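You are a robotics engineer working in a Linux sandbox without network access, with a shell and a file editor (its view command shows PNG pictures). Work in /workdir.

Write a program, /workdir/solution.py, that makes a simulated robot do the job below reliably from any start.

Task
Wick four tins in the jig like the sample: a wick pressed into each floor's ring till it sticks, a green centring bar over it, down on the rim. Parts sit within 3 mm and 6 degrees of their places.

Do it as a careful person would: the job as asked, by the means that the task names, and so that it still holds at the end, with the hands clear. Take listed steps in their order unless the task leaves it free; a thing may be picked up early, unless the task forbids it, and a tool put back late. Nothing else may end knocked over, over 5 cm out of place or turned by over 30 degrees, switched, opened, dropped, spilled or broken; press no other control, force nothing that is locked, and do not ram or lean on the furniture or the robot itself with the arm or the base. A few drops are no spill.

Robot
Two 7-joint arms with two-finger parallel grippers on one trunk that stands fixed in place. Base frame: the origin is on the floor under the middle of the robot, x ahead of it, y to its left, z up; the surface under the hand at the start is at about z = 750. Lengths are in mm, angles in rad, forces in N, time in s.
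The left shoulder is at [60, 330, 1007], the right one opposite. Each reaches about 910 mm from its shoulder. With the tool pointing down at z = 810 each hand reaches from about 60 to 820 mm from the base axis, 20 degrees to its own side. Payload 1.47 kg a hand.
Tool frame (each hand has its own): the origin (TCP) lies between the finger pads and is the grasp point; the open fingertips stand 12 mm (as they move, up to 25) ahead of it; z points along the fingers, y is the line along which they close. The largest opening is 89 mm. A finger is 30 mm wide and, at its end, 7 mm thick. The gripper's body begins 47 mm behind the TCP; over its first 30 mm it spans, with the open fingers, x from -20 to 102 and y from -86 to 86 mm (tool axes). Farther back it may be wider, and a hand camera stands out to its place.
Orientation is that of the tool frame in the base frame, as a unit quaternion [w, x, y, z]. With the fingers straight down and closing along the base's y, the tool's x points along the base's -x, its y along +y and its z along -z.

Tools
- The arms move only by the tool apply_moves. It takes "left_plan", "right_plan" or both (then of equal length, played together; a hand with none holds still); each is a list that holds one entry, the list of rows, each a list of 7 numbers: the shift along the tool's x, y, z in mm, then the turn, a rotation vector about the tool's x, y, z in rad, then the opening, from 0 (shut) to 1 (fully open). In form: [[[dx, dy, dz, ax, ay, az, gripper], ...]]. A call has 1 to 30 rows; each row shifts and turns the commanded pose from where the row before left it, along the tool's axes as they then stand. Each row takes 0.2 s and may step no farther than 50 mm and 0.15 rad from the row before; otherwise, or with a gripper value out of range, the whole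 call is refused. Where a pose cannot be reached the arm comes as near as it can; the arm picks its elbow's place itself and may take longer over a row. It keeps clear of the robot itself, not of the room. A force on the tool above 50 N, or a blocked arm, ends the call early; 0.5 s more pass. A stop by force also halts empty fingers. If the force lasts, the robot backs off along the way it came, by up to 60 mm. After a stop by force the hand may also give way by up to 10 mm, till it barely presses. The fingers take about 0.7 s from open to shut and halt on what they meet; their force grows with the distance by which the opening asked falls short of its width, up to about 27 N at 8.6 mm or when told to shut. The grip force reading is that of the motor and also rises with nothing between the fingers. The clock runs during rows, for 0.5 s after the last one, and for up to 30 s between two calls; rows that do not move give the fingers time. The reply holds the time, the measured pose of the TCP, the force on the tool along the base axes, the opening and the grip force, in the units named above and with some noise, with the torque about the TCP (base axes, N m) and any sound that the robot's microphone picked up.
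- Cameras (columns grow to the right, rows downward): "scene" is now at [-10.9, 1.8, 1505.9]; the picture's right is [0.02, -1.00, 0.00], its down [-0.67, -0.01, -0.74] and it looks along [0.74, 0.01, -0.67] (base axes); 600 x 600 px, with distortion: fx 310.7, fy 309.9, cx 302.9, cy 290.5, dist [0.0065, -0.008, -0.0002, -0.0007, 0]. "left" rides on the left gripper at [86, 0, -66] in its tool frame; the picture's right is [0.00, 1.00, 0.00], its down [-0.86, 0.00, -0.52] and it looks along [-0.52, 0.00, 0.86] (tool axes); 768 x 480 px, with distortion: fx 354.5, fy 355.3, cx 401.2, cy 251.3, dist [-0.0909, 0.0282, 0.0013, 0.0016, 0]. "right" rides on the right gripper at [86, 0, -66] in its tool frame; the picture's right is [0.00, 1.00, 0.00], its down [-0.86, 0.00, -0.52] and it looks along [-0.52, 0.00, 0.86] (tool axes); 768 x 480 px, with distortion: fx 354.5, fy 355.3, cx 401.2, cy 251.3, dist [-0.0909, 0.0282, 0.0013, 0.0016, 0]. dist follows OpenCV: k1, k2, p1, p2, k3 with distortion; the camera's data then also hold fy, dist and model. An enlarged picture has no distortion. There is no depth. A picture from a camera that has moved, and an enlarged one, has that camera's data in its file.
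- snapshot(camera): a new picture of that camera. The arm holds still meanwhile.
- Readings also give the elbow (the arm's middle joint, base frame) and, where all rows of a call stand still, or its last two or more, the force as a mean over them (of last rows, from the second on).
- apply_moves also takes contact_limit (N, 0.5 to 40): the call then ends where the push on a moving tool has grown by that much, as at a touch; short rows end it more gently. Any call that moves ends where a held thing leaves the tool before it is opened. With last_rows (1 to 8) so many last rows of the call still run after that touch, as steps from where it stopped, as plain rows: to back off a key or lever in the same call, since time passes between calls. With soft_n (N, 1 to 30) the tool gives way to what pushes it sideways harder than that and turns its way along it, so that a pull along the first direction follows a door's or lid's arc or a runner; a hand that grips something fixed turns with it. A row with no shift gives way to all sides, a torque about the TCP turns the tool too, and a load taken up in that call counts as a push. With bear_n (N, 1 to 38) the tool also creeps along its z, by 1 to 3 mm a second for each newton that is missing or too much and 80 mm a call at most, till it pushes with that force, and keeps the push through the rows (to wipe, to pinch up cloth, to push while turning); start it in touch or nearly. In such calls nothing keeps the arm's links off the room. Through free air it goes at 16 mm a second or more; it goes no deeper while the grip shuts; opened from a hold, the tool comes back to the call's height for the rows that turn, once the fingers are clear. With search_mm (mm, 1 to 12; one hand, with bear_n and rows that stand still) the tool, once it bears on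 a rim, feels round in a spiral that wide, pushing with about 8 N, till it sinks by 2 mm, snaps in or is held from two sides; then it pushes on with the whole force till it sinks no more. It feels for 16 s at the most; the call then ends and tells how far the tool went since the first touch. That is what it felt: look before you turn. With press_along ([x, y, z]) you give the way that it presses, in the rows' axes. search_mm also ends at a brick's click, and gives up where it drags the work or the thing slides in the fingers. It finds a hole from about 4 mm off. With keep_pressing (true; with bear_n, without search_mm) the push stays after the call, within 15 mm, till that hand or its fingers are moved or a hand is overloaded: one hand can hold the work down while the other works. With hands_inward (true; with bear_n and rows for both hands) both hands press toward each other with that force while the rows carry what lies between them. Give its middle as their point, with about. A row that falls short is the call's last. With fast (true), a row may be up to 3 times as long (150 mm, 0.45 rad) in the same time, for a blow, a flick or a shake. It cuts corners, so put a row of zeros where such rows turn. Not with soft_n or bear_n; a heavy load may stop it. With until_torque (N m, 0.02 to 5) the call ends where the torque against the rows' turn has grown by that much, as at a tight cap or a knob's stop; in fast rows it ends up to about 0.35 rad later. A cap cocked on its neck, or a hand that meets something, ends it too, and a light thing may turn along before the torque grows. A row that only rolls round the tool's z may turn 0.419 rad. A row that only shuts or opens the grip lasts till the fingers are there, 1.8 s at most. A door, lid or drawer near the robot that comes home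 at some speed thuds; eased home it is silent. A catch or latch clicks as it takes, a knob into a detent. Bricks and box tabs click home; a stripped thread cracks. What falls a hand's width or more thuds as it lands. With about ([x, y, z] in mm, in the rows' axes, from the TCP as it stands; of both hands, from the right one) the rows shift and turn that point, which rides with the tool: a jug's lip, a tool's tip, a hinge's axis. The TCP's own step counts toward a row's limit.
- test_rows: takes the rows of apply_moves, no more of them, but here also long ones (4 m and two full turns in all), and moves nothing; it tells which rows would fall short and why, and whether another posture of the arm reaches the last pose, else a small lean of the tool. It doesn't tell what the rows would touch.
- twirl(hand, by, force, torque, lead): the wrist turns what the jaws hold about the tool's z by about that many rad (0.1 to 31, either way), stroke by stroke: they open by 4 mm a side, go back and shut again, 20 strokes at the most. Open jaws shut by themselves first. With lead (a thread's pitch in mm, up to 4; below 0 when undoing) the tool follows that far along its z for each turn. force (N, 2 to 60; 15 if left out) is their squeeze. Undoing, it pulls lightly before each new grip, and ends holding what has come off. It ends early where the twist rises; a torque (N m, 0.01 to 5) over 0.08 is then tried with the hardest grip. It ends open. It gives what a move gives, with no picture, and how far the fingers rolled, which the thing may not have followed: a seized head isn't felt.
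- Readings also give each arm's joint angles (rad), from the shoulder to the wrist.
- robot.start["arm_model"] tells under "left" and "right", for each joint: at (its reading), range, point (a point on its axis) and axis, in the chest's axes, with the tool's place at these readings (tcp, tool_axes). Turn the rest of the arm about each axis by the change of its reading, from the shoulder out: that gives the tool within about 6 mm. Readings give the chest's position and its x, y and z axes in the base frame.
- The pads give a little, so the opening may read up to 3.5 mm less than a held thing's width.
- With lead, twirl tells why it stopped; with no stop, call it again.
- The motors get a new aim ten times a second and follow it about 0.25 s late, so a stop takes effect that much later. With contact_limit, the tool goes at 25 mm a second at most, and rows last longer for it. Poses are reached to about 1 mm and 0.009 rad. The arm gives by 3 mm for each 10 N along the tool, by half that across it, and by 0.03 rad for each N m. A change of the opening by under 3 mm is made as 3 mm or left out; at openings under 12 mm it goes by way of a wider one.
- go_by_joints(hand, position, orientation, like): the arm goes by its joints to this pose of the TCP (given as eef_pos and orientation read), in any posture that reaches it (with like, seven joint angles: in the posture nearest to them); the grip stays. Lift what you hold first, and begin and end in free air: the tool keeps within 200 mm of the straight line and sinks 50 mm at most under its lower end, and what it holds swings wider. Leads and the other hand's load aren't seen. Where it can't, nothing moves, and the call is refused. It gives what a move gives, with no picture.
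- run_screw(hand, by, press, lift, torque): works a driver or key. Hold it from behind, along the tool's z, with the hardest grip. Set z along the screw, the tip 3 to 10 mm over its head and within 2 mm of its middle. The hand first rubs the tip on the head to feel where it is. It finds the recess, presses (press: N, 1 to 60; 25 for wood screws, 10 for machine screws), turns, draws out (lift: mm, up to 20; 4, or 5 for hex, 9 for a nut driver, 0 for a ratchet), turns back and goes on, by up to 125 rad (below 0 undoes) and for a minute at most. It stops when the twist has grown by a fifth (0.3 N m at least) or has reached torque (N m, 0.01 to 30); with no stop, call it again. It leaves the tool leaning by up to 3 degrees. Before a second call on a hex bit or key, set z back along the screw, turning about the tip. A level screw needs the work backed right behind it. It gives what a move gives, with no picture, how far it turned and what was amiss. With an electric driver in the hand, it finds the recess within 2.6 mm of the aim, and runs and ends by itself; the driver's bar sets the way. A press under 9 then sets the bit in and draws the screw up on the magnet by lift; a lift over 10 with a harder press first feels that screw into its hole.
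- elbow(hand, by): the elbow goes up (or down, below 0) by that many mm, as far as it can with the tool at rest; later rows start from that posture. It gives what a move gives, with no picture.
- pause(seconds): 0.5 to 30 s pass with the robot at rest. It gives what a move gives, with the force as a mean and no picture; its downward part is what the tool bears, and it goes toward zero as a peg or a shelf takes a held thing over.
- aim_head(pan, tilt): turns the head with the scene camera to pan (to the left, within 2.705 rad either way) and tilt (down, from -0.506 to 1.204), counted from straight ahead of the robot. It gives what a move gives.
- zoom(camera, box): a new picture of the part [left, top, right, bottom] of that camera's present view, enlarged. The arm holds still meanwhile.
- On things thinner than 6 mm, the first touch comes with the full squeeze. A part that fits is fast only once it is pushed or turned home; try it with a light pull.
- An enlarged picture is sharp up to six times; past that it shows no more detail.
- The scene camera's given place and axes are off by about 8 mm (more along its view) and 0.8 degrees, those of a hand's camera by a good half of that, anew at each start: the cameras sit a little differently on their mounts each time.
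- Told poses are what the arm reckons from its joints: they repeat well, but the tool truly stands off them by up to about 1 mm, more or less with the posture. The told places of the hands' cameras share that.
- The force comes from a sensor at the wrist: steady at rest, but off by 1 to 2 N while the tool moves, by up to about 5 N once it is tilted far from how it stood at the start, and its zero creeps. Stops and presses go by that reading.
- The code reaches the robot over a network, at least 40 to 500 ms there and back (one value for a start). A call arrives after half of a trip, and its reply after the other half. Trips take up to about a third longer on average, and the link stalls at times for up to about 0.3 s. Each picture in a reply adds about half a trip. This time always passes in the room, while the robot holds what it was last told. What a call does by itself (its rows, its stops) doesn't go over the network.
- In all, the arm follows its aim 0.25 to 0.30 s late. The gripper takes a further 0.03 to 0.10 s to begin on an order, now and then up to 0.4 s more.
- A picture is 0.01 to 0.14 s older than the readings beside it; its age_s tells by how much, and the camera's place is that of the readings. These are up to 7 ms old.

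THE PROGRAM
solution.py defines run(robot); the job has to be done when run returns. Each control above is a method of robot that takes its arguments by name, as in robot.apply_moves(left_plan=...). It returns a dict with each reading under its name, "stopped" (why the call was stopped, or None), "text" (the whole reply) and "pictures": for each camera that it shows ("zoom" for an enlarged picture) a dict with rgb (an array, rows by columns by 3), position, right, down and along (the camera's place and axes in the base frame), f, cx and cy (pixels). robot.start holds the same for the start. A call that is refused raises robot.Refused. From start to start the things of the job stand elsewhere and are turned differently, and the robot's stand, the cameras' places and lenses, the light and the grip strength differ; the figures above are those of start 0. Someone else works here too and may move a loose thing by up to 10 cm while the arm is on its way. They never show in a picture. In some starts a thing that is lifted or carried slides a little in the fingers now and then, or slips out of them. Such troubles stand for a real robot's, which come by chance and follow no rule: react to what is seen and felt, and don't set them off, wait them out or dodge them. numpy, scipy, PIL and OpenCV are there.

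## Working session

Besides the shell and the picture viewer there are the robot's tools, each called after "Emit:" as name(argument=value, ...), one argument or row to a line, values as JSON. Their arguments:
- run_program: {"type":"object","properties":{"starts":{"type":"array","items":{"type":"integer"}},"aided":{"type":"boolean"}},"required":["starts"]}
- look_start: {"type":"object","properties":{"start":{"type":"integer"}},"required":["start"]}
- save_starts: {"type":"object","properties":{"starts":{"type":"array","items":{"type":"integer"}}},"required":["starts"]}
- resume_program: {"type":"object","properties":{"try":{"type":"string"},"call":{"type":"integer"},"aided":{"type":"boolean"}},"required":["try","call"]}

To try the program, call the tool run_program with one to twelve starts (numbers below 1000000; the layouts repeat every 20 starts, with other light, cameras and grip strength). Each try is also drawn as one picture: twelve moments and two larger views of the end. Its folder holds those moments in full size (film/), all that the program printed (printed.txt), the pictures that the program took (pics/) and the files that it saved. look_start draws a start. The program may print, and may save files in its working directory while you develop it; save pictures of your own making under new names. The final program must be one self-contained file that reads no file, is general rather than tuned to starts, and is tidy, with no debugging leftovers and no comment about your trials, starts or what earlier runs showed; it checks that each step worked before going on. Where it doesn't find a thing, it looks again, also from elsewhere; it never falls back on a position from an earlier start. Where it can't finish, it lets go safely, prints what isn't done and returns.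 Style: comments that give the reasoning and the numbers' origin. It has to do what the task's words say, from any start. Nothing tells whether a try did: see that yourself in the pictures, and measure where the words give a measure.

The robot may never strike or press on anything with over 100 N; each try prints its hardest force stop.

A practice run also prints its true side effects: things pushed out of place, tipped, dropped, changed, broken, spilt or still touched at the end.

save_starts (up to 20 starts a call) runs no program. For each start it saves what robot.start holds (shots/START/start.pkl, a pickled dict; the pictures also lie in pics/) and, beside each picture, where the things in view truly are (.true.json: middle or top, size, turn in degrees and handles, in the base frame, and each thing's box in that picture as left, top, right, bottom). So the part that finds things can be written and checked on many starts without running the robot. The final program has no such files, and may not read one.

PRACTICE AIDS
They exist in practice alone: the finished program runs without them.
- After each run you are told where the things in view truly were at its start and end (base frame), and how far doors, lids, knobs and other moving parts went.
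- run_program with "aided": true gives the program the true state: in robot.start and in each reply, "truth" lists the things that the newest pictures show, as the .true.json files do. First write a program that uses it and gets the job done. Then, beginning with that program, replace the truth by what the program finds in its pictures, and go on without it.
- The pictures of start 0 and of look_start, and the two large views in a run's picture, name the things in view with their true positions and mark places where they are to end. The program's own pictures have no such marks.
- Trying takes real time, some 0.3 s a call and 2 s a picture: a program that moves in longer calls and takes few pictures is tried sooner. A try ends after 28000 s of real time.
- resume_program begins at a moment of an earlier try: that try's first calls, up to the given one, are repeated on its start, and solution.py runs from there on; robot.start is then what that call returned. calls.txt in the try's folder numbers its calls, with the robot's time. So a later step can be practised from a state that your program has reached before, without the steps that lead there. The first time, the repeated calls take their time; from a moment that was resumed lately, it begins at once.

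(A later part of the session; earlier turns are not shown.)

```bash
cd /workdir; cat src/p5_job.py
```

```text
# ------------------------------------------------------------------------------------- the job

ROUNDS = 24                                 # of looking and working, before giving up
SWING_HEIGHT = 230.                         # of the TCP: it may sink 50 mm, and a wick hangs 75 mm under it
SCAN_HEIGHT = 290.                          # of the camera: a stick is then three pixels wide
# Camera places from the jig's middle. The first set shows twice over where parts are laid out,
# the others also where one may have been pushed or have fallen.
SCAN_SPOTS = [(-30, 380), (-200, 330), (-190, 120), (-10, 110), (-110, 0), (20, -70), (50, -210),
              (-190, -150), (-150, -330), (10, -350)]
MORE_LEFT = [(-70, -150), (70, 20), (-260, 0), (-80, 230), (50, 250), (-120, 480)]
MORE_RIGHT = [(-60, -60), (70, -300), (-240, -280), (-70, -470)]
# The hand's turn, height and lean: the camera has to see the jig from all sides.
CALIBRATION_POSES = [(3.14, 150, .4), (4.2, 130, 0), (3.14, 125, 0), (2.2, 130, 0), (1.4, 180, -.3), (.7, 150, 0)]
SEAT = {TIN: 0., WICK: TIN_FLOOR, BAR: TIN_HEIGHT - BOSS}       # of each foot over the tin's
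PRESS = 2.                                  # N: takes the sticker; from 4 N the stick may slide in the pads
PADS_MEET = .4                              # along the tool's y: one finger leads a little
PULL, PULLS = 2.8, 8                        # shows clearly, yet leaves the tin deep in its pocket; tries

Grasp = namedtuple('Grasp', 'tool jaws width')
cost_of = itemgetter(0)


def released(width):
    """Only a little wider: farther open, the fingertips could catch inside a rim."""
    return max(width + 8, 16.)


def grasps(part):
    """Sets of equally good grasps with level jaws, each with a penalty for being unusual."""
    kind, pose = part.kind, part.pose
    upright = pose.tilt < .05
    leans = np.arange(0, .56, .05) if upright and kind is not BAR else np.arange(-.9, .56, .1 + .05 * (not upright))

    def grasp(point, yaw, lean, jaws, width):
        R = attitude(yaw, lean)
        return Grasp(Pose(point - PINCH * R[:, 2], R), jaws, width)

    if kind is BAR:
        level = abs(pose.R[2, 0]) < .15
        for quarter, lean, slide, narrow in product(range(0, 4, 1 if level else 2), leans, (0, 9, -9, 22, -22), (0, 1)):
            yaw, penalty = pose.yaw + quarter * np.pi / 2, 30 * abs(lean) + abs(slide) + 8 * narrow
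            if quarter % 2 == 0:                # across its middle, the fingertips 2.6 mm over a rim
                point = part.middle + slide * pose.R[:, 0] + 8 * UP
                yield penalty, [grasp(point, yaw, lean, 28. if narrow else kind.jaws, kind.width)]
            elif abs(slide) < 10 and not narrow:        # by its ends, so that leaning rolls it
                yield penalty + 40, [grasp(part.middle + slide * heading(yaw), yaw, lean, 89., 2 * BAR_HALF)]
        return
    yaws = [np.arange(36) * np.pi / 18] if upright else [[pose.yaw], [pose.yaw + np.pi]]
    for (rank, pinch), lean, some, narrow in product(enumerate(kind.pinches), leans, yaws, (0, 1)):
        jaws = kind.width + 10 if narrow else kind.jaws
        yield (15 * rank + 40 * abs(lean) + 8 * narrow,
               [grasp(pose(pinch * UP), yaw, lean, jaws, kind.width) for yaw in some])


class Pocket:
    def __init__(self, centre):
        self.centre, self.floor, self.parts = centre, None, {}
        self.pressed = False                # its wick is pressed in, and nothing has come near it since
        self.tested = False                 # and it has held a pull
        self.misplaced = None               # the kind that a close look has found off its place
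        self.stick = np.zeros(3)            # where the stick stands, from the tin's axis

    def place_of(self, kind):
        """Wick and bar go by the tin, which has a millimetre of play in the pocket."""
        base = self.parts[TIN].pose if TIN in self.parts and kind is not TIN else self.floor
        return Pose(base.p + SEAT[kind] * UP, self.floor.R)

    def seats(self, part, slack=1.):
        """Whether the part sits in its place here, level to within 4 degrees. A bar's roll shows
        poorly, but one that is down on the rim at both ends has none."""
        offset, pose = part.pose.p - self.place_of(part.kind).p, part.pose
        level = abs(pose.R[2, 0]) < .07 and pose.tilt < (.2 if part.kind is BAR else .07)
        return level and np.hypot(*offset[:2]) < slack * part.kind.play and abs(offset[2]) < 3

    def done(self, kind):
        return kind in self.parts and (kind is not WICK or self.pressed)

    def ready_for(self, kind):
        return all(map(self.done, ORDER[:ORDER.index(kind)]))


class Job:
    def __init__(self, robot):
        self.left, self.right = Arm(robot, 'left'), Arm(robot, 'right')
        self.arm = self.right               # the one that is out over the table
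        self.table, self.jig = TABLE, None
        # Filled in this order, or in the reverse one for tins, nothing is carried over a full pocket.
        self.pockets = [Pocket(c) for c in sorted(pocket_centres(), key=lambda c: (-c[1], -c[0]))]
        self.loose, self.fixtures, self.first_places = [], [], []
        self.bumps = []                     # poses that the hand did not get to
        self.held = self.hold = None        # the part in the fingers, and its pose in the tool frame

    # ---- getting about

    def blocks(self, *but):
        parts = self.loose + [part for pocket in self.pockets for part in pocket.parts.values()]
        return self.fixtures + [block_round(part) for part in parts if part not in but]

    def route(self, goal):
        """Empty, the hand goes above everything; loaded, by the lowest way, lest a part fall far."""
        arm = self.arm
        points = hand_points(max(arm.opening, 89 * arm.grip))
        if self.held:
            points = np.concatenate([points, self.hold(hull_points(self.held.kind))])
            step, bulges, floor, blocks = 20., (0, 50, -50, 110, -110), SPARE, self.blocks(self.held)
        else:
            step, bulges, floor, blocks = 40., (0,), TALLEST, []
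        routes = []
        for bulge in bulges:
            poses = arm.path(goal, step, bulge)
            z = np.array([pose.p[2] + lift_needed(pose(points), blocks, self.table + floor) for pose in poses])
            z = np.maximum(ndimage.maximum_filter1d(z, 3), min(arm.aim.p[2], goal.p[2]))    # corners get cut
            z[[0, -1]] = np.maximum(z[[0, -1]], [arm.aim.p[2], goal.p[2]])
            rows = np.arange(len(z))
            z = np.max(z - 25 * np.abs(rows - rows[:, None]), 1)    # no steeper than 25 mm a row
            poses = [Pose(at(pose.p, height), pose.R) for pose, height in zip(poses, z)]
            beyond = sum(not arm.reaches(pose) for pose in poses)
            routes.append((np.sum(z - z.min() + 30) + 1000 * beyond, poses))
        return min(routes, key=cost_of)[1]

    def travel(self, goal):
        arm, poses = self.arm, self.route(goal)
        if poses[0].p[2] > arm.aim.p[2] + 1:
            arm.rise(poses[0].p[2] - arm.aim.p[2])
        if arm.can_follow(poses[1:]):
            arm.play(arm.steps(poses[1], 49.) + poses[2:])
        else:
            arm.change_posture(poses[-1], self.table + SWING_HEIGHT)
        if arm.aim.p[2] > goal.p[2] + 1:
            arm.line(goal, 25.)

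    def use(self, arm):
        """The other arm goes out to its own side, away from the work."""
        if arm is not self.arm:
            self.travel(self.arm.posed(np.array([230., 560. * self.arm.sign, 1080.]), .7))
            self.arm = arm

    def hover(self, tool):
        return Pose(at(tool.p, max(self.table + 130, tool.p[2] + 50)), tool.R)

    # ---- choosing how to hold a part

    def stance(self, arm, part, grasp, blocks):
        """What it costs to have the hand there, for tight room, an awkward turn and earlier bumps,
        and the grasp, raised as far as it takes to keep the fingertips off what the part lies on."""
        tool, jaws, width = grasp
        if not (arm.reaches(tool) and arm.reaches(self.hover(tool))):
            return np.inf, None
        tips = tool(np.concatenate(finger_boxes(width) + finger_boxes(jaws)))
        sink = max(part.points[:, 2].min() + .8 - tips[:, 2].min(), 0)
        tool = tool.moved(sink * UP)
        points = tool(np.concatenate([hand_points(jaws), hand_points(width)]))
        gap = clearance(points, [block for block in blocks if beside(tool.p[None], block)[0] < 300])
        if sink > 12 or gap < .5 or points[:, 2].min() < self.table + .5:
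            return np.inf, None
        bumps = sum(np.linalg.norm(bump.p - tool.p) < 15 and abs(bump.R[:, 1] @ tool.R[:, 1]) > .95 for bump in self.bumps)
        cost = np.interp(gap, [0, 3, 10], [35, 7, 0]) + 2 * abs(arm.turn_of(tool) - part.kind.turn) + 40 * bumps
        return cost, Grasp(tool, jaws, width)

    def stances_at(self, arm, part, hold, width, goal):
        """Costs and poses for setting the part down at the goal, the easiest first. The hand leans
        to right the part, as far as the arm's reach and the camera's room over the table allow."""
        up = hold.R[:, 2]
        if part.kind is BAR and width < BAR_HALF:       # held across, it can only be levelled
            up = np.cross(hold.R[:, 0], Y) * np.sign(-hold.R[0, 0])
        lean = np.clip(np.arctan2(-up[0], -up[2]), -.95, .56)
        hosts = [host for pocket in self.pockets if apart(pocket.floor.p, goal.p) < 5 for host in pocket.parts.values()]
        blocks, options = self.blocks(part, *hosts), []
        turns = 4 if hosts and part.kind is BAR else 24         # bars go square to the jig
        for yaw in goal.yaw + np.arange(turns) * 2 * np.pi / turns:
            tool = Pose(goal.p, attitude(yaw, lean))
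            there = Part(part.kind, tool * hold)
            tilt = there.pose.tilt              # within 0.42 of a face, a part falls back onto it
            if (tilt > .1 and hosts) or abs(wrap(tilt, np.pi / 2) if part.kind is BAR else tilt) > .42:
                break
            shift = goal.p - at(there.middle, there.points[:, 2].min())
            there.pose = there.pose.moved(shift)
            cost, grasp = self.stance(arm, there, Grasp(tool.moved(shift), released(width), width), blocks)
            options += [(cost + 100 * tilt, grasp.tool)] if grasp else []
        return sorted(options, key=cost_of)

    def choose_grasp(self, arm, part, goals):
        """The best grasp from which the part can be set down at one of the goals, and that goal."""
        blocks, best = self.blocks(part, *self.tins_round(part)), (np.inf, None, None)
        for penalty, options in sorted(grasps(part), key=cost_of):
            if penalty > best[0]:
                break
            cost, grasp = min((self.stance(arm, part, grasp, blocks) for grasp in options), key=cost_of)
            for goal in goals if cost + penalty < best[0] else []:
                stances = self.stances_at(arm, part, grasp.tool.inverse() * part.pose, grasp.width, goal)
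                if stances:
                    best = min(best, (cost + penalty + stances[0][0], grasp, goal), key=cost_of)
                    break
        return best[1:]

    def tins_round(self, part):
        """The tin in whose middle a wick stands, if any: the fingers have room in its mouth."""
        return [pocket.parts[TIN] for pocket in self.pockets
                if part.kind is WICK and TIN in pocket.parts and pocket.seats(part, 2.)]

    def free_spots(self, part):
        """Bare table for a part: between the places where parts first stood, clear of all else."""
        places = [first.pose.p for first in self.first_places]
        plate = [Block(first.pose, np.full(2, 30.), 30., self.table + PLATE_TOP)
                 for first in self.first_places if first.kind is WICK]
        spots = np.array([at(a + s * (b - a), self.table) for a, b in combinations(places, 2)
                          for s in np.linspace(0, 1, 6)]).reshape(-1, 3)
        room = np.min([beside(spots, block) for block in self.blocks(part) + plate], 0)
        beyond = np.maximum(np.linalg.norm((spots - self.left.shoulder)[:, :2], axis=1) - 620, 0)
        cost = np.linalg.norm(spots - part.pose.p, axis=1) + 5 * np.maximum(70 - room, 0) + 10 * beyond
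        chosen = []
        for k in np.argsort(cost):
            if room[k] > 42 and all(apart(spots[k], other.p) > 30 for other in chosen):
                chosen.append(Pose(spots[k]))
        return chosen[:6]

    # ---- looking

    def scan(self, arm, spots, height=SCAN_HEIGHT):
        self.use(arm)
        arm.grip, views = 0., []
        for spot in spots:
            self.travel(arm.viewpoint(at(spot, self.table + height)))
            views.append(arm.look())
        return views

    def circle_jig(self, arm, jig):
        self.use(arm)
        arm.grip, views = 0., []
        for turn, height, lean in CALIBRATION_POSES:
            self.travel(arm.nearest(at(jig.p, TABLE + height), turn, lean))
            views.append(arm.look())
        return views

    def find_and_calibrate(self):
        for x in (480, 580, 400):
            views = self.scan(self.left, [(x, y) for y in (400, 140, -120)], 430)
            for jig in find_jig(Plan(views, (250, -400), (900, 650)), TABLE):
                jig, fix, support = calibrate(self.circle_jig(self.left, jig), jig, 10.)
                if support > .5:
                    self.left.fix, self.table = fix, jig.p[2] - JIG_TOP
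                    self.right.fix = calibrate(self.circle_jig(self.right, jig), jig, .3)[1]
                    self.place_jig(jig)
                    return
        raise Mishap('the jig was not found')

    def place_jig(self, jig):
        self.jig = jig
        for pocket in self.pockets:
            pocket.floor = jig * Pose(pocket.centre - (JIG_TOP - POCKET_FLOOR) * UP)
        self.fixtures = [Block(jig, np.full(2, JIG_HALF), 8., jig.p[2]),
                         Block(Pose(jig.p + SAMPLE_PLACE), SAMPLE_HALF, 8., self.table + TALLEST)]

    def follow_jig(self, views, tins, guess):
        """The jig slides at 2 to 3 N, so it creeps as tins go in. Tells whether it was seen."""
        for view in views:
            view.rims = [tin.pose(TIN_HEIGHT * UP) for tin in tins]
        jig, support = fit_flat(views, jig_outline_with(tins, guess), guess, (4., 2., 1.))
        if support > .4:
            self.place_jig(jig)
        return support > .4

    def take_stock(self, number):
        """Finds everything anew, and sorts the parts into those in their places and the rest.
        Each round looks from slightly different places, lest a misreading repeat itself."""
        middle = (self.jig.p + 15 * heading(2.4 * number))[:2]
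        views = self.scan(self.left, middle + SCAN_SPOTS)
        stock = Stock(views, self.jig)
        if not (self.follow_jig(views, stock.of(TIN), self.jig)
                or any(self.follow_jig(views, stock.of(TIN), jig) for jig in find_jig(stock.plan, self.table))):
< truncated lines 271-382 >
...part, *how)
            if part.kind is not BAR and part.pose.tilt < .05:   # a round thing's turn means nothing
                part.pose = part.pose.moved(0, (yaw - part.pose.yaw) * UP)
            return part.pose * relative

        arm.grip = grasp.jaws / 89
        self.travel(self.hover(grasp.tool))
        if arm.wound_up():
            with suppress(Mishap):
                arm.change_posture(arm.aim, self.table + SWING_HEIGHT)
        tool = fresh('where it was', 7.)
        arm.line(Pose(at(tool.p, arm.aim.p[2] - 15), tool.R))
        if arm.line(tool, 20., contact_limit=5):
            self.bumps.append(tool)
            raise Mishap(f'the hand met something on its way to the {part.kind.name}')
        if not self.tins_round(part):
            tool = fresh('between the fingers', 4., True)
        if apart(tool.p, arm.pose.p) > 1.5:
            arm.settle(tool)

    def close_on(self, part, width):
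        """Shuts the fingers, and notes the part's pose in the tool frame: they centre and square it."""
        arm = self.arm
        arm.jaws(0.)
        if abs(arm.opening - width) > min(4, width / 2):
            raise Mishap(f'the fingers missed the {part.kind.name}')
        hold = arm.pose.inverse() * part.pose
        axis, flank = hold.R[:, 2], hold.R[:, np.argmax(np.abs(hold.R[1]))]
        across = flank * np.sign(flank[1]) if part.kind is BAR else unit(Y - axis[1] * axis)
        hold = hold.moved(0, rotvec(swing_onto(across, Y)), PINCH * UP)
        self.held, self.hold = part, hold.moved(-Part(part.kind, hold).middle[1] * Y)

    def pick(self, part, grasp):
        self.approach(part, grasp)
        self.close_on(part, grasp.width)

    def hand_for(self, foot):
        """The hand's pose at which the held part stands upright at `foot`, with no needless turn."""
        now = self.arm.pose * self.hold
        return Pose(foot, swing_onto(now.R[:, 2], UP) @ now.R) * self.hold.inverse()

    def carry(self, goal, above):
        """To the easiest stance that the arm gets to without a change of posture, if there is one."""
        tools = [tool for _, tool in self.stances_at(self.arm, self.held, self.hold, self.arm.opening, goal)]
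        if not tools:
            raise Mishap(f'there is no room for the hand with the {self.held.kind.name}')
        direct = (tool for tool in tools if self.arm.can_follow(self.route(tool.moved(above * UP)) + [tool]))
        tool = next(direct, tools[0])
        self.travel(tool.moved(above * UP))
        return tool

    def bring(self, pocket, above):
        place = pocket.place_of(self.held.kind)
        self.carry(place, above)
        self.check_hold()
        self.arm.settle(self.hand_for(place.p + above * UP))

    def lower(self, height, step, limit=3.):
        """Takes the held part's foot straight down to this height, or till it meets something.
        Gives how far it stayed above."""
        arm = self.arm
        arm.line(arm.aim.moved((height - (arm.aim * self.hold).p[2]) * UP), step, contact_limit=limit)
        return (arm.pose * self.hold).p[2] - height

    def let_go(self, part, level):
        """Opens, and notes that the part will stand at this level."""
        now = self.arm.pose * self.hold
        part.pose, self.held = Pose(at(now.p, level), rot(now.yaw * UP)), None
        self.arm.jaws(released(self.arm.opening) / 89)

    def seat(self, part, pocket):
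        """Rises, and sees that the part and all else in the pocket have stayed in their places."""
        self.arm.line(self.hover(self.arm.aim), 20.)
        parts = {**pocket.parts, part.kind: part}
        if part.kind is TIN:
            self.measure(part, 'in its place')
            tins = [other.parts[TIN] for other in self.pockets if TIN in other.parts]
            self.follow_jig([self.arm.look()], tins + [part], self.jig)
        else:
            self.survey(pocket, parts)
        for part in parts.values():
            if not pocket.seats(part):
                pocket.misplaced = part.kind
                raise Mishap(f'the {part.kind.name} is off its place')
            self.enter(part, pocket)

    def put_down(self, spot):
        """Feels for the table, as the part may have slid in the fingers."""
        self.arm.line(self.carry(spot, SPARE).moved(-15 * UP), 1.5, contact_limit=3.)
        self.let_go(self.held, self.table)
        self.arm.line(self.hover(self.arm.aim), 20.)

    def shift(self, part):
        """Stands a part on a free spot, with whichever arm can. Tells whether one could."""
        for arm in (self.left, self.right):
            grasp, spot = self.choose_grasp(arm, part, self.free_spots(part))
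            if grasp:
                self.use(arm)
                self.pick(part, grasp)
                self.put_down(spot)
                return True
        return False

    def tidy(self):
        """Stands one of the parts that lie askew or on the jig on the table, from the top down.
        Tells whether it did."""
        strays = [part for part in self.loose if part.pose.tilt > .05 or part.pose.p[2] > self.table + PLATE_TOP + 2]
        return any(self.shift(part) for part in sorted(strays, key=lambda part: (BAR, TIN, WICK).index(part.kind)))

    def standing(self, kind):
        return [part for part in self.loose if part.kind is kind and part.pose.tilt < .05]

    def fetch(self, kind, pocket):
        """Takes a loose part of the kind with the left hand, the handiest first."""
        for part in sorted(self.standing(kind), key=lambda part: 2 * apart(part.pose.p, self.jig.p)
                           + apart(part.pose.p, self.left.shoulder)):
            grasp = self.choose_grasp(self.left, part, [pocket.place_of(kind)])[0]
            if (not grasp or grasp.width > 70) and self.shift(part):    # by its ends, a bar can't be seated
                grasp = self.choose_grasp(self.left, part, [pocket.place_of(kind)])[0]
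            if grasp:
                self.use(self.left)
                self.pick(part, grasp)
                return part
        raise Mishap(f'neither hand gets at a {kind.name}')

    # ---- the three steps

    def set_tin(self, pocket):
        """A tin has 1 mm of play. In the middle of it, it gives way to a nudge on its wick."""
        tin, floor = self.fetch(TIN, pocket), pocket.floor.p[2]
        self.bring(pocket, JIG_TOP - POCKET_FLOOR + SPARE)
        for tries_left in reversed(range(5)):
            if self.lower(floor - .5, 1.5, 8.) > JIG_TOP - POCKET_FLOOR - CHAMFER:
                raise Mishap('the tin does not go into its pocket')
            tin.pose = Pose(at((self.arm.pose * self.hold).p, floor))
            off = self.off_centre(tin)
            if np.linalg.norm(off) < .4 or not tries_left:
                break
            self.arm.line(self.arm.aim.moved(3.5 * UP - .8 * off))
        self.let_go(tin, floor)
        self.seat(tin, pocket)

    def press_into_ring(self, pocket):
        """The ring leaves the tab 0.9 mm of play. The fingers open while they still press, since
        easing off with the stick in them tends to peel the sticker."""
        wick, level, idle = self.held, pocket.place_of(WICK).p[2], self.arm.force[2]
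        if self.lower(level + 4.5, 2.5) > 2.5:
            raise Mishap('the wick meets something in its tin')
        self.measure(pocket.parts[TIN], 'in its pocket')
        self.arm.settle(self.hand_for(pocket.place_of(WICK).p + 2 * UP), .4, .003)
        self.arm.press(PRESS, idle)
        if abs((self.arm.pose * self.hold).p[2] - level) > 3:
            raise Mishap('the wick does not bear on the floor of its tin')
        self.let_go(wick, level)

    def line_up(self, wick, tin):
        """The shutting pads push the stick to their middle, and its tin with it. A push against the
        pocket's wall peels the sticker, so the hand goes where the tin will end up clear of it."""
        arm, across = self.arm, self.arm.pose.R[:, 1]
        self.measure(wick, 'between the fingers', 3.)
        miss = (wick.pose.p - self.off_centre(tin) - arm.pose.p) @ across - PADS_MEET
        arm.settle(Pose(arm.pose.p + miss * across, arm.aim.R), .4)

    def lifts_tin(self, tin):
        """A light pull on the wick: one that sticks takes its tin along. Rubbing on the pocket's
        wall would peel it too, so the pull goes toward the pocket's middle."""
        arm = self.arm
        start, off, before = arm.pose.p, self.off_centre(tin), self.sight(tin)
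        arm.line(Pose(start + PULL * UP - off, arm.aim.R))
        return self.sight(tin)[2] - before[2] > max(arm.pose.p[2] - start[2], 2.) / 2

    def find_tab(self):
        """Sees where the tab of the wick in the fingers truly is, if the tin's wall allows."""
        wick = Part(WICK, self.arm.pose * self.hold)
        pose, support = fit_flat([self.look_at(wick, pinched=True)], wick_outline, wick.pose, (2., 1.2, .7))
        if support > .4:
            self.hold = self.arm.pose.inverse() * pose

    def set_wick(self, pocket):
        """The sticker peels off at the least push on the stick. So a wick that holds the pull is
        let go with its tin hanging free, and is not touched again. The pull itself may peel it,
        so when the tries run out, the last thing done is a press."""
        wick = pocket.parts.get(WICK)
        if wick:
            grasp = self.choose_grasp(self.left, wick, [pocket.place_of(WICK)])[0]
            if not grasp:
                raise Mishap('there is no room for the hand at a wick')
            self.use(self.left)
            self.approach(wick, grasp)
        else:
            wick = self.fetch(WICK, pocket)
            self.bring(pocket, TIN_HEIGHT - TIN_FLOOR + SPARE)
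            self.press_into_ring(pocket)
        for _ in range(PULLS):
            self.line_up(wick, pocket.parts[TIN])
            self.close_on(wick, WICK.width)
            pocket.tested = self.lifts_tin(pocket.parts[TIN])
            if pocket.tested:
                self.let_go(wick, pocket.place_of(WICK).p[2])
                break
            self.arm.rise(3.5)
            self.find_tab()
            self.press_into_ring(pocket)
        self.seat(wick, pocket)
        pocket.pressed = True

    def set_bar(self, pocket):
        """The hole leaves the stick 1.5 mm of play. With the stick's tip just inside the wide funnel
        under it, the bar is lined up; then it comes down in short moves, each steering the next."""
        bar, tin, tip = self.fetch(BAR, pocket), pocket.parts[TIN], TIN_FLOOR + WICK_LENGTH - SEAT[BAR]
        self.bring(pocket, tip + SPARE)
        self.lower(pocket.place_of(BAR).p[2] + tip + 5, 3.)
        seat = self.sight(tin) + pocket.stick + SEAT[BAR] * UP
        pocket.pressed = False              # a brush of the hole is too light to be felt

        def thread(offset, step):
            return self.arm.line(self.hand_for(seat + offset), step, contact_limit=3.)

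        self.arm.settle(self.hand_for(seat + (tip - 2) * UP), .4)
        if any(thread(above * UP, 3.) for above in (tip - 10, tip - 22, BOSS + 3)):
            raise Mishap('the bar does not go over its wick')
        # The boss has 1 mm of play along the bar, so it has to go toward the tin's middle.
        along = (self.arm.pose * self.hold).R[:, 0]
        off = -pocket.stick @ along
        for shift in off / 2, off, off + .7, off - .7, off + 1.3, off - 1.3:
            thread(shift * along - UP, 1.2)
            if (self.arm.pose * self.hold).p[2] < seat[2] + 3:
                break
            thread((BOSS + 4) * UP, 3.)
        else:
            raise Mishap('the bar does not go down on the rim')
        self.let_go(bar, seat[2])
        self.seat(bar, pocket)

    # ---- the whole

    def steps_left(self):
        """Tins, wicks, bars, and last another try at each wick that a bar has gone over."""
        steps = [(kind, pocket) for kind in ORDER for pocket in self.pockets[::-1 if kind is TIN else 1]
                 if not pocket.done(kind)]
        return sorted(steps, key=lambda step: BAR in step[1].parts)

    def can_do(self, kind, pocket):
        in_the_way = any(np.min(np.linalg.norm((part.points - pocket.floor.p)[:, :2], axis=1)) < MOUTH
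                         for part in self.loose)
        return pocket.ready_for(kind) and not in_the_way and (kind in pocket.parts or self.standing(kind))

    def holding(self):
        return self.held and self.arm.opening > self.held.kind.width / 2

    def unload(self):
        """Puts what is held on a free spot, else straight down. A wick that is down in its tin
        stays there, since the tin may hang on it."""
        part = self.held
        part.pose = self.arm.pose * self.hold
        if part.kind is WICK and any(np.linalg.norm(part.pose.p - pocket.floor.p) < 12 for pocket in self.pockets):
            return
        for spot in self.free_spots(part):
            with suppress(Mishap):
                if self.holding():
                    self.put_down(spot)
        if self.holding():
            self.lower(self.table, 3.)

    def free_hand(self):
        """After a mishap: lets go safely, and rises."""
        arm = self.arm
        for pocket in self.pockets:             # what was carried may have struck a wick
            pocket.pressed &= not self.held or apart(arm.pose.p, pocket.floor.p) > 80
        with suppress(Mishap):
            if self.holding():
                self.unload()
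        self.held = None
        with suppress(Mishap):
            if arm.grip == 0 and arm.opening > 1:
                arm.jaws(released(arm.opening) / 89)
        with suppress(Mishap):
            arm.rise(max(self.table + 130 - arm.aim.p[2], 0), 20.)

    def work(self):
        """Each round begins with a fresh look, so the last one checks the finished job."""
        steps, idle = {TIN: self.set_tin, WICK: self.set_wick, BAR: self.set_bar}, 0
        for number in range(ROUNDS):
            try:
                if not self.jig:
                    self.find_and_calibrate()
                self.take_stock(number)
                if not self.steps_left() or idle == 2:
                    return
                if self.tidy():
                    continue
                idle += 1
                for kind, pocket in self.steps_left():
                    if self.can_do(kind, pocket):
                        idle = 0
                        steps[kind](pocket)
            except Mishap as mishap:
                print(f'Looking again, since {mishap}.')
                self.free_hand()

    def report(self):
        left = [f'{kind.name} {self.pockets.index(pocket) + 1}' for kind, pocket in self.steps_left()]
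        print('Not done: ' + ', '.join(left) if left else 'All four tins are wicked.')
        for number, pocket in enumerate(self.pockets, 1):
            if pocket.done(WICK) and not pocket.tested:
                print(f'Wick {number} is pressed in, but has not held a pull.')


def run(robot):
    job = Job(robot)
    job.work()
    job.report()
```

```bash
cd /workdir; sed -n 268,386p src/p5_job.py
```

```text
        stock = Stock(views, self.jig)
        if not (self.follow_jig(views, stock.of(TIN), self.jig)
                or any(self.follow_jig(views, stock.of(TIN), jig) for jig in find_jig(stock.plan, self.table))):
            raise Mishap('the jig is not where it was')
        stock = stock.refined(views, self.jig)
        if not stock.complete():
            views += self.scan(self.left, middle + MORE_LEFT)
            views += self.scan(self.right, middle + MORE_RIGHT)
            stock = stock.refined(views, self.jig)
        self.loose = list(stock.parts)
        for pocket in self.pockets:
            pocket.parts = {}
            for part in stock.parts:            # tins, then wicks, then bars; from afar with more slack
                next_in_order = len(pocket.parts) == ORDER.index(part.kind)
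                if next_in_order and part.kind is not pocket.misplaced and pocket.seats(part, 2.):
                    self.enter(part, pocket)
            pocket.pressed, pocket.misplaced = pocket.pressed and WICK in pocket.parts, None
        self.first_places = self.first_places or [Part(part.kind, part.pose) for part in self.loose]

    def enter(self, part, pocket):
        """In its place, a part's height is known better than a picture tells it."""
        part.pose = Pose(at(part.pose.p, pocket.place_of(part.kind).p[2]), rot(part.pose.yaw * UP))
        self.loose = [other for other in self.loose if other is not part]
        pocket.parts[part.kind] = part

    def look_at(self, part, pinched=False):
        """An enlarged picture of a part. Of a wick between the fingers, only the foot shows."""
        points = part.points
        if pinched and part.kind is WICK:
            points = points[hull_points(WICK)[:, 2] < 25]
        view = self.arm.look(points)
        view.rims = [tin.pose(TIN_HEIGHT * UP) for tin in self.tins_round(part)]
        if self.held and self.held.kind is not part.kind:
            view.hide((self.arm.pose * self.hold)(hull_points(self.held.kind)))
        for pocket in self.pockets:
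            if BAR in pocket.parts and (part.kind is TIN or pinched and part.kind is WICK):
                view.hide(pocket.parts[BAR].points)
        return view

    def measure(self, part, where, reach=4., pinched=False):
        """Looks closely at a part where it is thought to be, and corrects its place. In a tin, a
        wick's tab is hidden and its tip is easily taken for the rim, so only its sides count."""
        outline = shaft_outline if self.tins_round(part) else OUTLINES[part.kind]
        view = self.look_at(part, pinched)
        pose, support = fit_flat([view], outline, part.pose, (reach, 2.5, 1.5, 1.))
        if support < .3:
            raise Mishap(f'the {part.kind.name} is not {where}')
        part.pose = pose
        return view

    def off_centre(self, tin):
        """How far a tin on a pocket's floor stands from its middle; zero if that cannot be seen."""
        view = self.measure(tin, 'in its pocket')
        view.rims = [tin.pose(TIN_HEIGHT * UP)]
        middle, support = fit_flat([view], mouth_outline, tin.pose, (2., 1.2, .7))
        return (tin.pose.p - middle.p) * (support > .6)

    def sight(self, tin):
        """Where a tin's foot is, height and all: the rim's size in the picture tells."""
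        x, support = fit([self.look_at(tin)], tin_outline, tin.pose.moved, [2, 2, 4], (4., 2., 1., .7))
        if support < .3:
            raise Mishap('the tin is not seen in its pocket')
        return tin.pose.p + x

    def survey(self, pocket, parts):
        """Finds what stands in a tin. A picture tells only how far to the side of the rim's middle
        the stick is, so two are taken from sides well apart, and each is set by the rim in it."""
        arm, tin, views = self.arm, parts[TIN], []
        for turn in sorted((.8, 2.1), key=lambda turn: abs(turn - arm.turn_of(arm.aim))):
            self.travel(arm.nearest(at(tin.pose.p, self.table + 145), turn, 0))
            views.append(arm.look(np.concatenate([part.points for part in parts.values()])))
            seen, support = fit_flat(views[-1:], tin_outline, tin.pose, (4., 2.5, 1.5, .8))
            if support < .3:
                raise Mishap('the tin is not in its pocket')
            tin.pose = seen if len(views) == 1 else tin.pose
            views[-1].origin += tin.pose.p - seen.p
        parts[WICK].pose = pocket.place_of(WICK)
        for kind, fitter, outline in (WICK, fit_flat, shaft_outline), (BAR, fit_free, bar_outline):
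            if kind in parts:
                parts[kind].pose, support = fitter(views, outline, parts[kind].pose, (4., 2.5, 1.5, .8))
                if support < .3:
                    raise Mishap(f'the {kind.name} is not in its place')
        pocket.stick = at(parts[WICK].pose.p - tin.pose.p, 0)

    def check_hold(self):
        """Sees how the part lies in the fingers now. The pads have some play to the side, and it
        may have slid down. A swivel looks much like a slide, so it has to fit clearly better."""
        kind, now, pinch = self.held.kind, self.arm.pose * self.hold, self.arm.pose(PINCH * UP)
        view, across = self.look_at(Part(kind, now), pinched=True), self.arm.pose.R[:, 1]
        directions = np.array([np.cross(across, UP), across, -UP])
        spread = [.4 if kind is WICK else 2, 1.5, 2]    # a tab is too small to tell its distance

        def attempt(slide, swivel):
            def place(x):
                return now.moved(x[:3] @ directions - slide * UP, swivel * (1 + x[3]) * across, pinch)
            x, support = fit([view], OUTLINES[kind], place, spread + [.4], (2.5, 1.5, 1., .7))
            return support - .15 * bool(swivel), place(x)

        options = [attempt(0, 0)]
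        if options[0][0] < .75:
            options += [attempt(slide, swivel) for slide in range(0, 22, 3) for swivel in (0, .1, -.1)]
        support, now = max(options, key=lambda option: option[0])
        if support < .3:
            raise Mishap(f'the {kind.name} is not seen in the fingers')
        self.hold = self.arm.pose.inverse() * now

    # ---- taking and putting

    def approach(self, part, grasp):
        """Comes down round the part with open fingers, gently, in case something has been moved."""
        arm, relative = self.arm, part.pose.inverse() * grasp.tool

        def fresh(*how):
            yaw = part.pose.yaw
            self.measure(part, *how)
            if part.kind is not BAR and part.pose.tilt < .05:   # a round thing's turn means nothing
                part.pose = part.pose.moved(0, (yaw - part.pose.yaw) * UP)
            return part.pose * relative
```

```bash
cd /workdir; cat src/p1_head.py src/p2_arm.py
```

```text
"""Wick four candle tins: tins into the jig, a wick stuck in each ring, a bar over each wick.

The left arm does the work, since it reaches all four pockets; the right arm only brings over
what lies out of the left's reach. Everything is found with the hand cameras. Lengths are in mm
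and angles in rad, in the base frame unless said otherwise.
"""
from collections import namedtuple
from contextlib import suppress
from functools import cached_property, lru_cache, partial
from itertools import combinations, product
from operator import itemgetter

import cv2
import numpy as np
from scipy import ndimage
from scipy.signal import fftconvolve
from scipy.spatial.transform import Rotation

# Sizes of the parts, as measured in pictures. Heights count from each part's own foot.
TABLE = 750.                                # first guess; the jig's top then gives the real level
JIG_HALF, JIG_TOP, POCKET_FLOOR = 92.5, 22., 12.
POCKET_PITCH, BORE, MOUTH, CHAMFER = 95., 30., 31.9, 2.6
TIN_RADIUS, RIM_RADIUS, TIN_HEIGHT, TIN_FLOOR = 29., 28.5, 42., 3.
WICK_LENGTH, STICK_WIDTH, TAB_RADIUS, TAB_TOP, PLATE_TOP = 76., 2.4, 6.9, 1.5, 8.
BAR_HALF, BAR_SIDE, BAR_TOP, BAR_HOLE, BAR_FUNNEL = 38., 9., 16., 2.75, 7.3
BOSS_HALF, BOSS = 25.5, 6.                  # the step under the bar that drops inside the rim

# spacing: the least between two of a kind; play: how far off its place one may sit; pinches:
# heights at which it may be held, the best first; width: the opening read on it; jaws: the
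# opening to come in with; turn: the hand's turn that suits it.
Kind = namedtuple('Kind', 'name height spacing play pinches width jaws turn')
TIN = Kind('tin', TIN_HEIGHT, 45., 3., (28.,), 58., 89., .8)
WICK = Kind('wick', WICK_LENGTH, 14., 2., (47., 66., 28.), 2.4, 22., .8)    # at 47 the tips clear the rim
BAR = Kind('bar', BAR_TOP, 17., 2.7, (), 18., 44., 1.9)
ORDER = TIN, WICK, BAR
TALLEST = 100.                              # over the table: wicks in their tins, and the sample's
SPARE = 20.                                 # under a carried part, which may slide down in the grip
PINCH = 18.                                 # ahead of the TCP, 6 mm short of the fingertips

X, Y, UP = np.eye(3)
CAMERA = np.array([86., 0., -66.])          # in the tool frame
STRAIGHT_DOWN = -.54                        # the lean at which the hand camera looks straight down


class Mishap(Exception):
    """A step did not go as planned: look again, then try again."""


# ---------------------------------------------------------------------------------- geometry

def rot(v):
    return Rotation.from_rotvec(v).as_matrix()


def rotvec(R):
    return Rotation.from_matrix(R).as_rotvec()


def unit(v):
    return v / np.maximum(np.linalg.norm(v, axis=-1, keepdims=True), 1e-9)


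def wrap(angle, period=2 * np.pi):
    return (angle + period / 2) % period - period / 2


def heading(angle):
    return np.array([np.cos(angle), np.sin(angle), 0.])


def bearing(v):
    return np.arctan2(v[1], v[0])


def at(p, z):
    return np.array([p[0], p[1], z], float)


def apart(a, b):
    """Distance in plan."""
    return np.hypot(a[0] - b[0], a[1] - b[1])


def swing_onto(a, b):
    """The least rotation that takes the unit vector a to b."""
    axis = np.cross(a, b)
    return rot(unit(axis) * np.arctan2(np.linalg.norm(axis), a @ b))


def attitude(yaw, lean=0.):
    """Tool axes. At yaw 0 the camera is on the robot's side; a positive lean dips that side."""
    return rot(yaw * UP) @ np.diag([-1., 1., -1.]) @ rot(-lean * Y)


def yaw_and_lean(R):
    yaw = np.arctan2(-R[0, 1], R[1, 1])
    return yaw, np.arctan2(R[:, 2] @ heading(yaw), -R[2, 2])


class Pose:
    """A frame. A part's lies in the middle of its foot, with z its axis and x along a bar."""

    def __init__(self, p, R=np.eye(3)):
        self.p, self.R = np.asarray(p, float), R

    def __call__(self, points):
        return self.p + np.asarray(points) @ self.R.T

    def __mul__(self, other):
        return Pose(self(other.p), self.R @ other.R)

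    def inverse(self):
        return Pose(-self.R.T @ self.p, self.R.T)

    def moved(self, shift, turn=(0., 0., 0.), pivot=None):
        pivot, Q = self.p if pivot is None else pivot, rot(turn)
        return Pose(pivot + Q @ (self.p - pivot) + shift, Q @ self.R)

    @property
    def yaw(self):
        return bearing(self.R[:, 0])

    @property
    def tilt(self):
        return np.arccos(np.clip(self.R[2, 2], -1, 1))


@lru_cache
def finger_boxes(opening):
    """Corners of three boxes per finger in the tool frame. The tips advance as the jaws shut."""
    tip, w = np.interp(opening, [0, 18, 58, 75, 89], [24.5, 25.4, 21.5, 17.5, 12.5]), opening / 2
    spans = [((-15, 15), (w, w + 7.5), (tip - 22, tip)),
             ((-15, 15), (w, w + 15), (tip - 48, tip - 8)),
             ((-20, 20), (w - 4, w + 32), (-60, tip - 42))]
    return [np.array(list(product(*span))) * [1, side, 1] for span in spans for side in (1, -1)]


@lru_cache
def hull_points(kind):
    """Points round a part, in its own frame."""
    ring = np.array([heading(a) for a in np.arange(12) * np.pi / 6])
    if kind is TIN:
        return np.concatenate([TIN_RADIUS * ring + z * UP for z in (0, TIN_HEIGHT)] + [[0 * UP]])
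    if kind is WICK:
        return np.concatenate([TAB_RADIUS * ring, np.linspace(0, WICK_LENGTH, 8)[:, None] * UP])
    sides = (-BAR_SIDE, BAR_SIDE)
    return np.array([*product(np.linspace(-BAR_HALF, BAR_HALF, 7), sides, (BOSS, BAR_TOP)),
                     *product(np.linspace(-BOSS_HALF, BOSS_HALF, 5), sides, [0])])


class Part:
    def __init__(self, kind, pose, score=1.):
        self.kind, self.pose, self.score = kind, pose, score

    @property
    def points(self):
        return self.pose(hull_points(self.kind))

    @property
    def middle(self):
        return self.pose(self.kind.height / 2 * UP)


# ------------------------------------------------------------------------------------ the arms

class Arm:
    """Rows count from the commanded pose, which is never told, so `aim` keeps track of it.

    A hand's `turn` is its yaw off the line from its shoulder, which is about the last joint's
    angle plus pi. Moves keep it between 0 and 2 pi, and so never run that joint into its stop.
    """

    def __init__(self, robot, side):
        self.robot, self.side = robot, side
        self.sign = 1 if side == 'left' else -1
        self.shoulder = np.array([60., 330. * self.sign, 1007.])
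        self.fix, self.grip = np.zeros(6), 1.
        self.read(robot.start)
        self.aim, self.landings = self.pose, 1
        self.lens = View(robot.start['pictures'][side], self.pose, self.opening, self.fix)

    def read(self, reply):
        w, x, y, z = reply[self.side + '_orientation']
        self.pose = Pose(reply[self.side + '_eef_pos'], Rotation.from_quat([x, y, z, w]).as_matrix())
        self.opening, self.force = reply[self.side + '_opening'], reply[self.side + '_force']
        self.joints = reply[self.side + '_joint angles']

    def azimuth(self, p):
        return bearing(p - self.shoulder)

    def posed(self, p, turn, lean=0.):
        return Pose(p, attitude(self.azimuth(p) + self.sign * turn, lean))

    def turn_of(self, pose):
        return self.sign * (yaw_and_lean(pose.R)[0] - self.azimuth(pose.p)) % (2 * np.pi)

    def reaches(self, pose):
        """From the arm model: the wrist lies 247 mm behind the TCP and 76 mm aside, and the arm
        is stretched when that point is 649 mm from the shoulder."""
        back = pose(-247 * UP) - self.shoulder
        axial = back @ pose.R[:, 2]
        radial = np.sqrt(max(back @ back - axial ** 2, 0))
        return np.hypot(axial, radial - 76) < 640 and .3 < self.turn_of(pose) < 5.9

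    def nearest(self, p, turn, lean):
        """The pose at p, drawn toward the shoulder as far as the reach demands."""
        inward = -10 * heading(self.azimuth(p))
        poses = (self.posed(p + k * inward, turn, lean) for k in range(60))
        return next(filter(self.reaches, poses), self.aim)

    def viewpoint(self, eye):
        """The pose with the camera at `eye`, looking down; short of it, it looks out toward it."""
        eye = at(self.shoulder, eye[2]) + max(apart(eye, self.shoulder), 290) * heading(self.azimuth(eye))
        wanted = eye - self.posed(eye, np.pi, STRAIGHT_DOWN).R @ CAMERA
        got = self.nearest(wanted, np.pi, STRAIGHT_DOWN).p
        return self.posed(got, np.pi, STRAIGHT_DOWN - min(apart(got, wanted) / 300, .35))

    def call(self, control, **arguments):
        try:
            return getattr(self.robot, control)(**arguments)
        except self.robot.Refused as refusal:
            raise Mishap(f'{control} was refused ({refusal})') from None

    def plan(self, poses):
        steps = [a.inverse() * b for a, b in zip([self.aim] + poses, poses)]
        return {self.side + '_plan': [[[*s.p.tolist(), *rotvec(s.R).tolist(), float(self.grip)] for s in steps]]}

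    def can_follow(self, poses):
        some = poses[::-(len(poses) // 30 + 1)][::-1]
        return 'fall short' not in self.call('test_rows', **self.plan(some))['text']

    def wound_up(self):
        """Passing near the shoulder leaves the first and third joints turned against each other."""
        return max(abs(self.joints[0]), abs(self.joints[2])) > 2.3

    def change_posture(self, goal, height):
        """For where a joint would reach its end: by the joints to the goal, arriving with them in
        mid-range. That swings the hand about, so it is done from high up."""
        start, end = (self.nearest(at(pose.p, max(pose.p[2], height)), self.turn_of(pose), yaw_and_lean(pose.R)[1])
                      for pose in (self.aim, goal))
        self.line(start)
        x, y, z, w = Rotation.from_matrix(end.R).as_quat().tolist()
        self.read(self.call('go_by_joints', hand=self.side, position=end.p.tolist(), orientation=[w, x, y, z],
                            like=[0., .6, 0., 1.7, 0., 1.2, float(self.turn_of(end) - np.pi)]))
        self.aim, self.landings = self.pose, 1
        if np.linalg.norm(self.pose.p - end.p) > 10:
            raise Mishap(f'the {self.side} arm did not get there')
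        self.line(goal)

    def play(self, poses, **options):
        """One row per pose. Tells whether a touch ended it; any other stop is a mishap."""
        for first in range(0, len(poses), 30):
            start, batch = self.aim, poses[first:first + 30]
            reply = self.call('apply_moves', **self.plan(batch), **options)
            self.read(reply)
            stop, way = reply['stopped'], batch[-1].p - start.p
            if stop and 'as much as was asked' in stop:
                got = unit(way) * (unit(way) @ (self.pose.p - start.p))
                self.aim, self.landings = Pose(start.p + got, batch[-1].R), 1
                return True
            if stop or 'out of reach' in reply['text']:
                self.aim, self.landings = self.pose, 1
                raise Mishap(f'the {self.side} arm ' + (stop.split(';')[0] if stop else 'fell short'))
            self.aim = batch[-1]
            if np.linalg.norm(way) > 2:         # landings scatter by 0.5 mm round the aim: average
                self.landings = min(self.landings + 1, 6)
                self.aim = self.aim.moved((self.pose.p - self.aim.p) / self.landings)
        return False

    def steps(self, goal, step):
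        shift, turn = goal.p - self.aim.p, rotvec(goal.R @ self.aim.R.T)
        n = int(np.ceil(max(np.linalg.norm(shift) / step, np.linalg.norm(turn) / .14, 1)))
        return [self.aim.moved(shift * k / n, turn * k / n) for k in range(1, n + 1)]

    def line(self, goal, step=40., **options):
        return self.play(self.steps(goal, step), **options)

    def settle(self, goal, near=.6, level=.015):
        """Lands this near to the goal in plan, and this near to level.

        The arm ignores an error under 1 mm and 8 mrad, so small corrections don't work. It is
        sent aside by more than that and comes in anew, till it happens to land well.
        """
        idle = self.force[2]
        for _ in range(10):
            if self.force[2] > idle + 2.5:      # it touches: stay higher
                goal = goal.moved(2 * UP)
            tilt = rotvec(self.pose.R @ goal.R.T)
            askew = np.linalg.norm(tilt[:2]) > level
            if not askew and apart(self.pose.p, goal.p) < near and abs(self.pose.p[2] - goal.p[2]) < 1.2:
                return
            self.play(self.steps(goal.moved(2.5 * UP, .02 * askew * goal.R[:, 0]), 10.) + [goal])
            miss = self.pose.p - goal.p, rotvec(self.pose.R @ goal.R.T) * askew
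            self.aim = self.aim.moved(miss[0] / 4, miss[1] / 5)

    def rise(self, by, step=25.):
        self.line(self.aim.moved(by * UP), step)

    def press(self, force, idle):
        """Bears straight down with this force for a second and a half. The sensor's zero creeps
        by more than that force, so it counts from `idle`, a reading taken in free air."""
        for _ in range(5):
            self.play([self.aim] * 8, bear_n=max(idle + force, 1.), press_along=(-UP @ self.aim.R).tolist())
            borne = self.force[2] - idle
            sunk = self.pose.p[2] - .4 * borne  # the commanded pose stays as deep as the arm gave
            self.aim, self.landings = Pose(at(self.aim.p, sunk), self.aim.R), 1
            if borne > .6 * force:
                return

    def jaws(self, grip):
        self.grip = min(grip, 1.)
        self.play([self.aim])

    def path(self, goal, step, bulge=0.):
        """Level poses from the present one to the goal, bowed out sideways by `bulge` mm."""
        turn = self.joints[6] + np.pi + wrap(self.turn_of(self.aim) - self.joints[6] - np.pi)
        start = np.array([turn, yaw_and_lean(self.aim.R)[1]])
        change = np.array([self.turn_of(goal), yaw_and_lean(goal.R)[1]]) - start
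        way = at(goal.p - self.aim.p, 0)
        aside = bulge * np.cross(UP, unit(way))
        pace = np.hypot(np.linalg.norm(way), np.pi * bulge)
        spin = np.linalg.norm(change) + pace / 240          # 240 mm: the nearest to the shoulder
        shares = np.linspace(0, 1, int(max(pace / step, spin / .14)) + 2)
        return [self.posed(self.aim.p + s * way + np.sin(np.pi * s) * aside, *(start + s * change))
                for s in shares]

    def look(self, points=None):
        """A picture from this hand's camera; an enlarged one of the points, if any are given."""
        if points is None:
            picture = self.call('snapshot', camera=self.side)['pictures'][self.side]
        else:
            self.lens.correct(self.fix)
            uv = self.lens.project((self.lens.tool * self.pose.inverse())(points))
            frame = np.array(self.lens.clear.shape[::-1])
            half = frame / 2 * np.clip(np.max((np.ptp(uv, axis=0) + 60) / frame), 1 / 6, 1)
            middle = np.clip((uv.min(0) + uv.max(0)) / 2, half, frame - half)
            box = [int(v) for v in (*(middle - half), *(middle + half))]
            picture = self.call('zoom', camera=self.side, box=box)['pictures']['zoom']
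        return View(picture, self.pose, self.opening, self.fix)


# ------------------------------------------------------------------------------ keeping clear

Block = namedtuple('Block', 'pose half radius top')     # an obstacle: in plan, a rounded rectangle


def block_round(part):
    frame = Pose(0 * UP, rot(bearing(part.pose.R[:, 0 if part.kind is BAR else 2]) * UP))
    points = frame.inverse()(part.points)
    low, high = points.min(0), points.max(0)
    half = (high - low)[:2] / 2
    return Block(Pose(frame((low + high) / 2), frame.R), half, half.min() - 2, high[2])


def beside(points, block):
    """How far each point lies outside the block, in plan."""
    corner = np.abs(block.pose.inverse()(points)[:, :2]) - block.half + block.radius
    return np.linalg.norm(np.maximum(corner, 0), axis=1) - block.radius


def clearance(points, blocks):
    """The least gap, as far as it is under 10 mm."""
    low = [points[points[:, 2] < block.top + 10] for block in blocks]
    return min([10.] + [np.maximum(beside(p, block), p[:, 2] - block.top).min() for p, block in zip(low, blocks) if len(p)])


def lift_needed(points, blocks, floor):
    """By how much the points have to rise to pass over the floor and all blocks."""
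    lifts = [block.top + SPARE - np.min(points[beside(points, block) < 12, 2], initial=np.inf) for block in blocks]
    return max(lifts + [floor - points[:, 2].min()])


@lru_cache
def hand_points(opening):
    """Points all over the fingers, their links, the body, the camera and the wrist."""
    spans = [((-9, 9), (-66 - opening / 4, 66 + opening / 4), (-60, -42)),
             ((-32, 32), (-62, 62), (-130, -56)), ((32, 102), (-25, 25), (-100, -47)),
             ((-55, 55), (-55, 55), (-260, -130))]
    points = []
    for box in finger_boxes(opening) + [np.array(list(product(*span))) for span in spans]:
        low, high = box.min(0), box.max(0)
        pitch = 9 if high[2] > -45 else 14      # under a wick's block, which is 14 wide
        grid = np.array(list(product(*(np.linspace(a, b, int((b - a) / pitch) + 2) for a, b in zip(low, high)))))
        points.append(grid[np.any((grid == low) | (grid == high), 1)])
    return np.concatenate(points)
```

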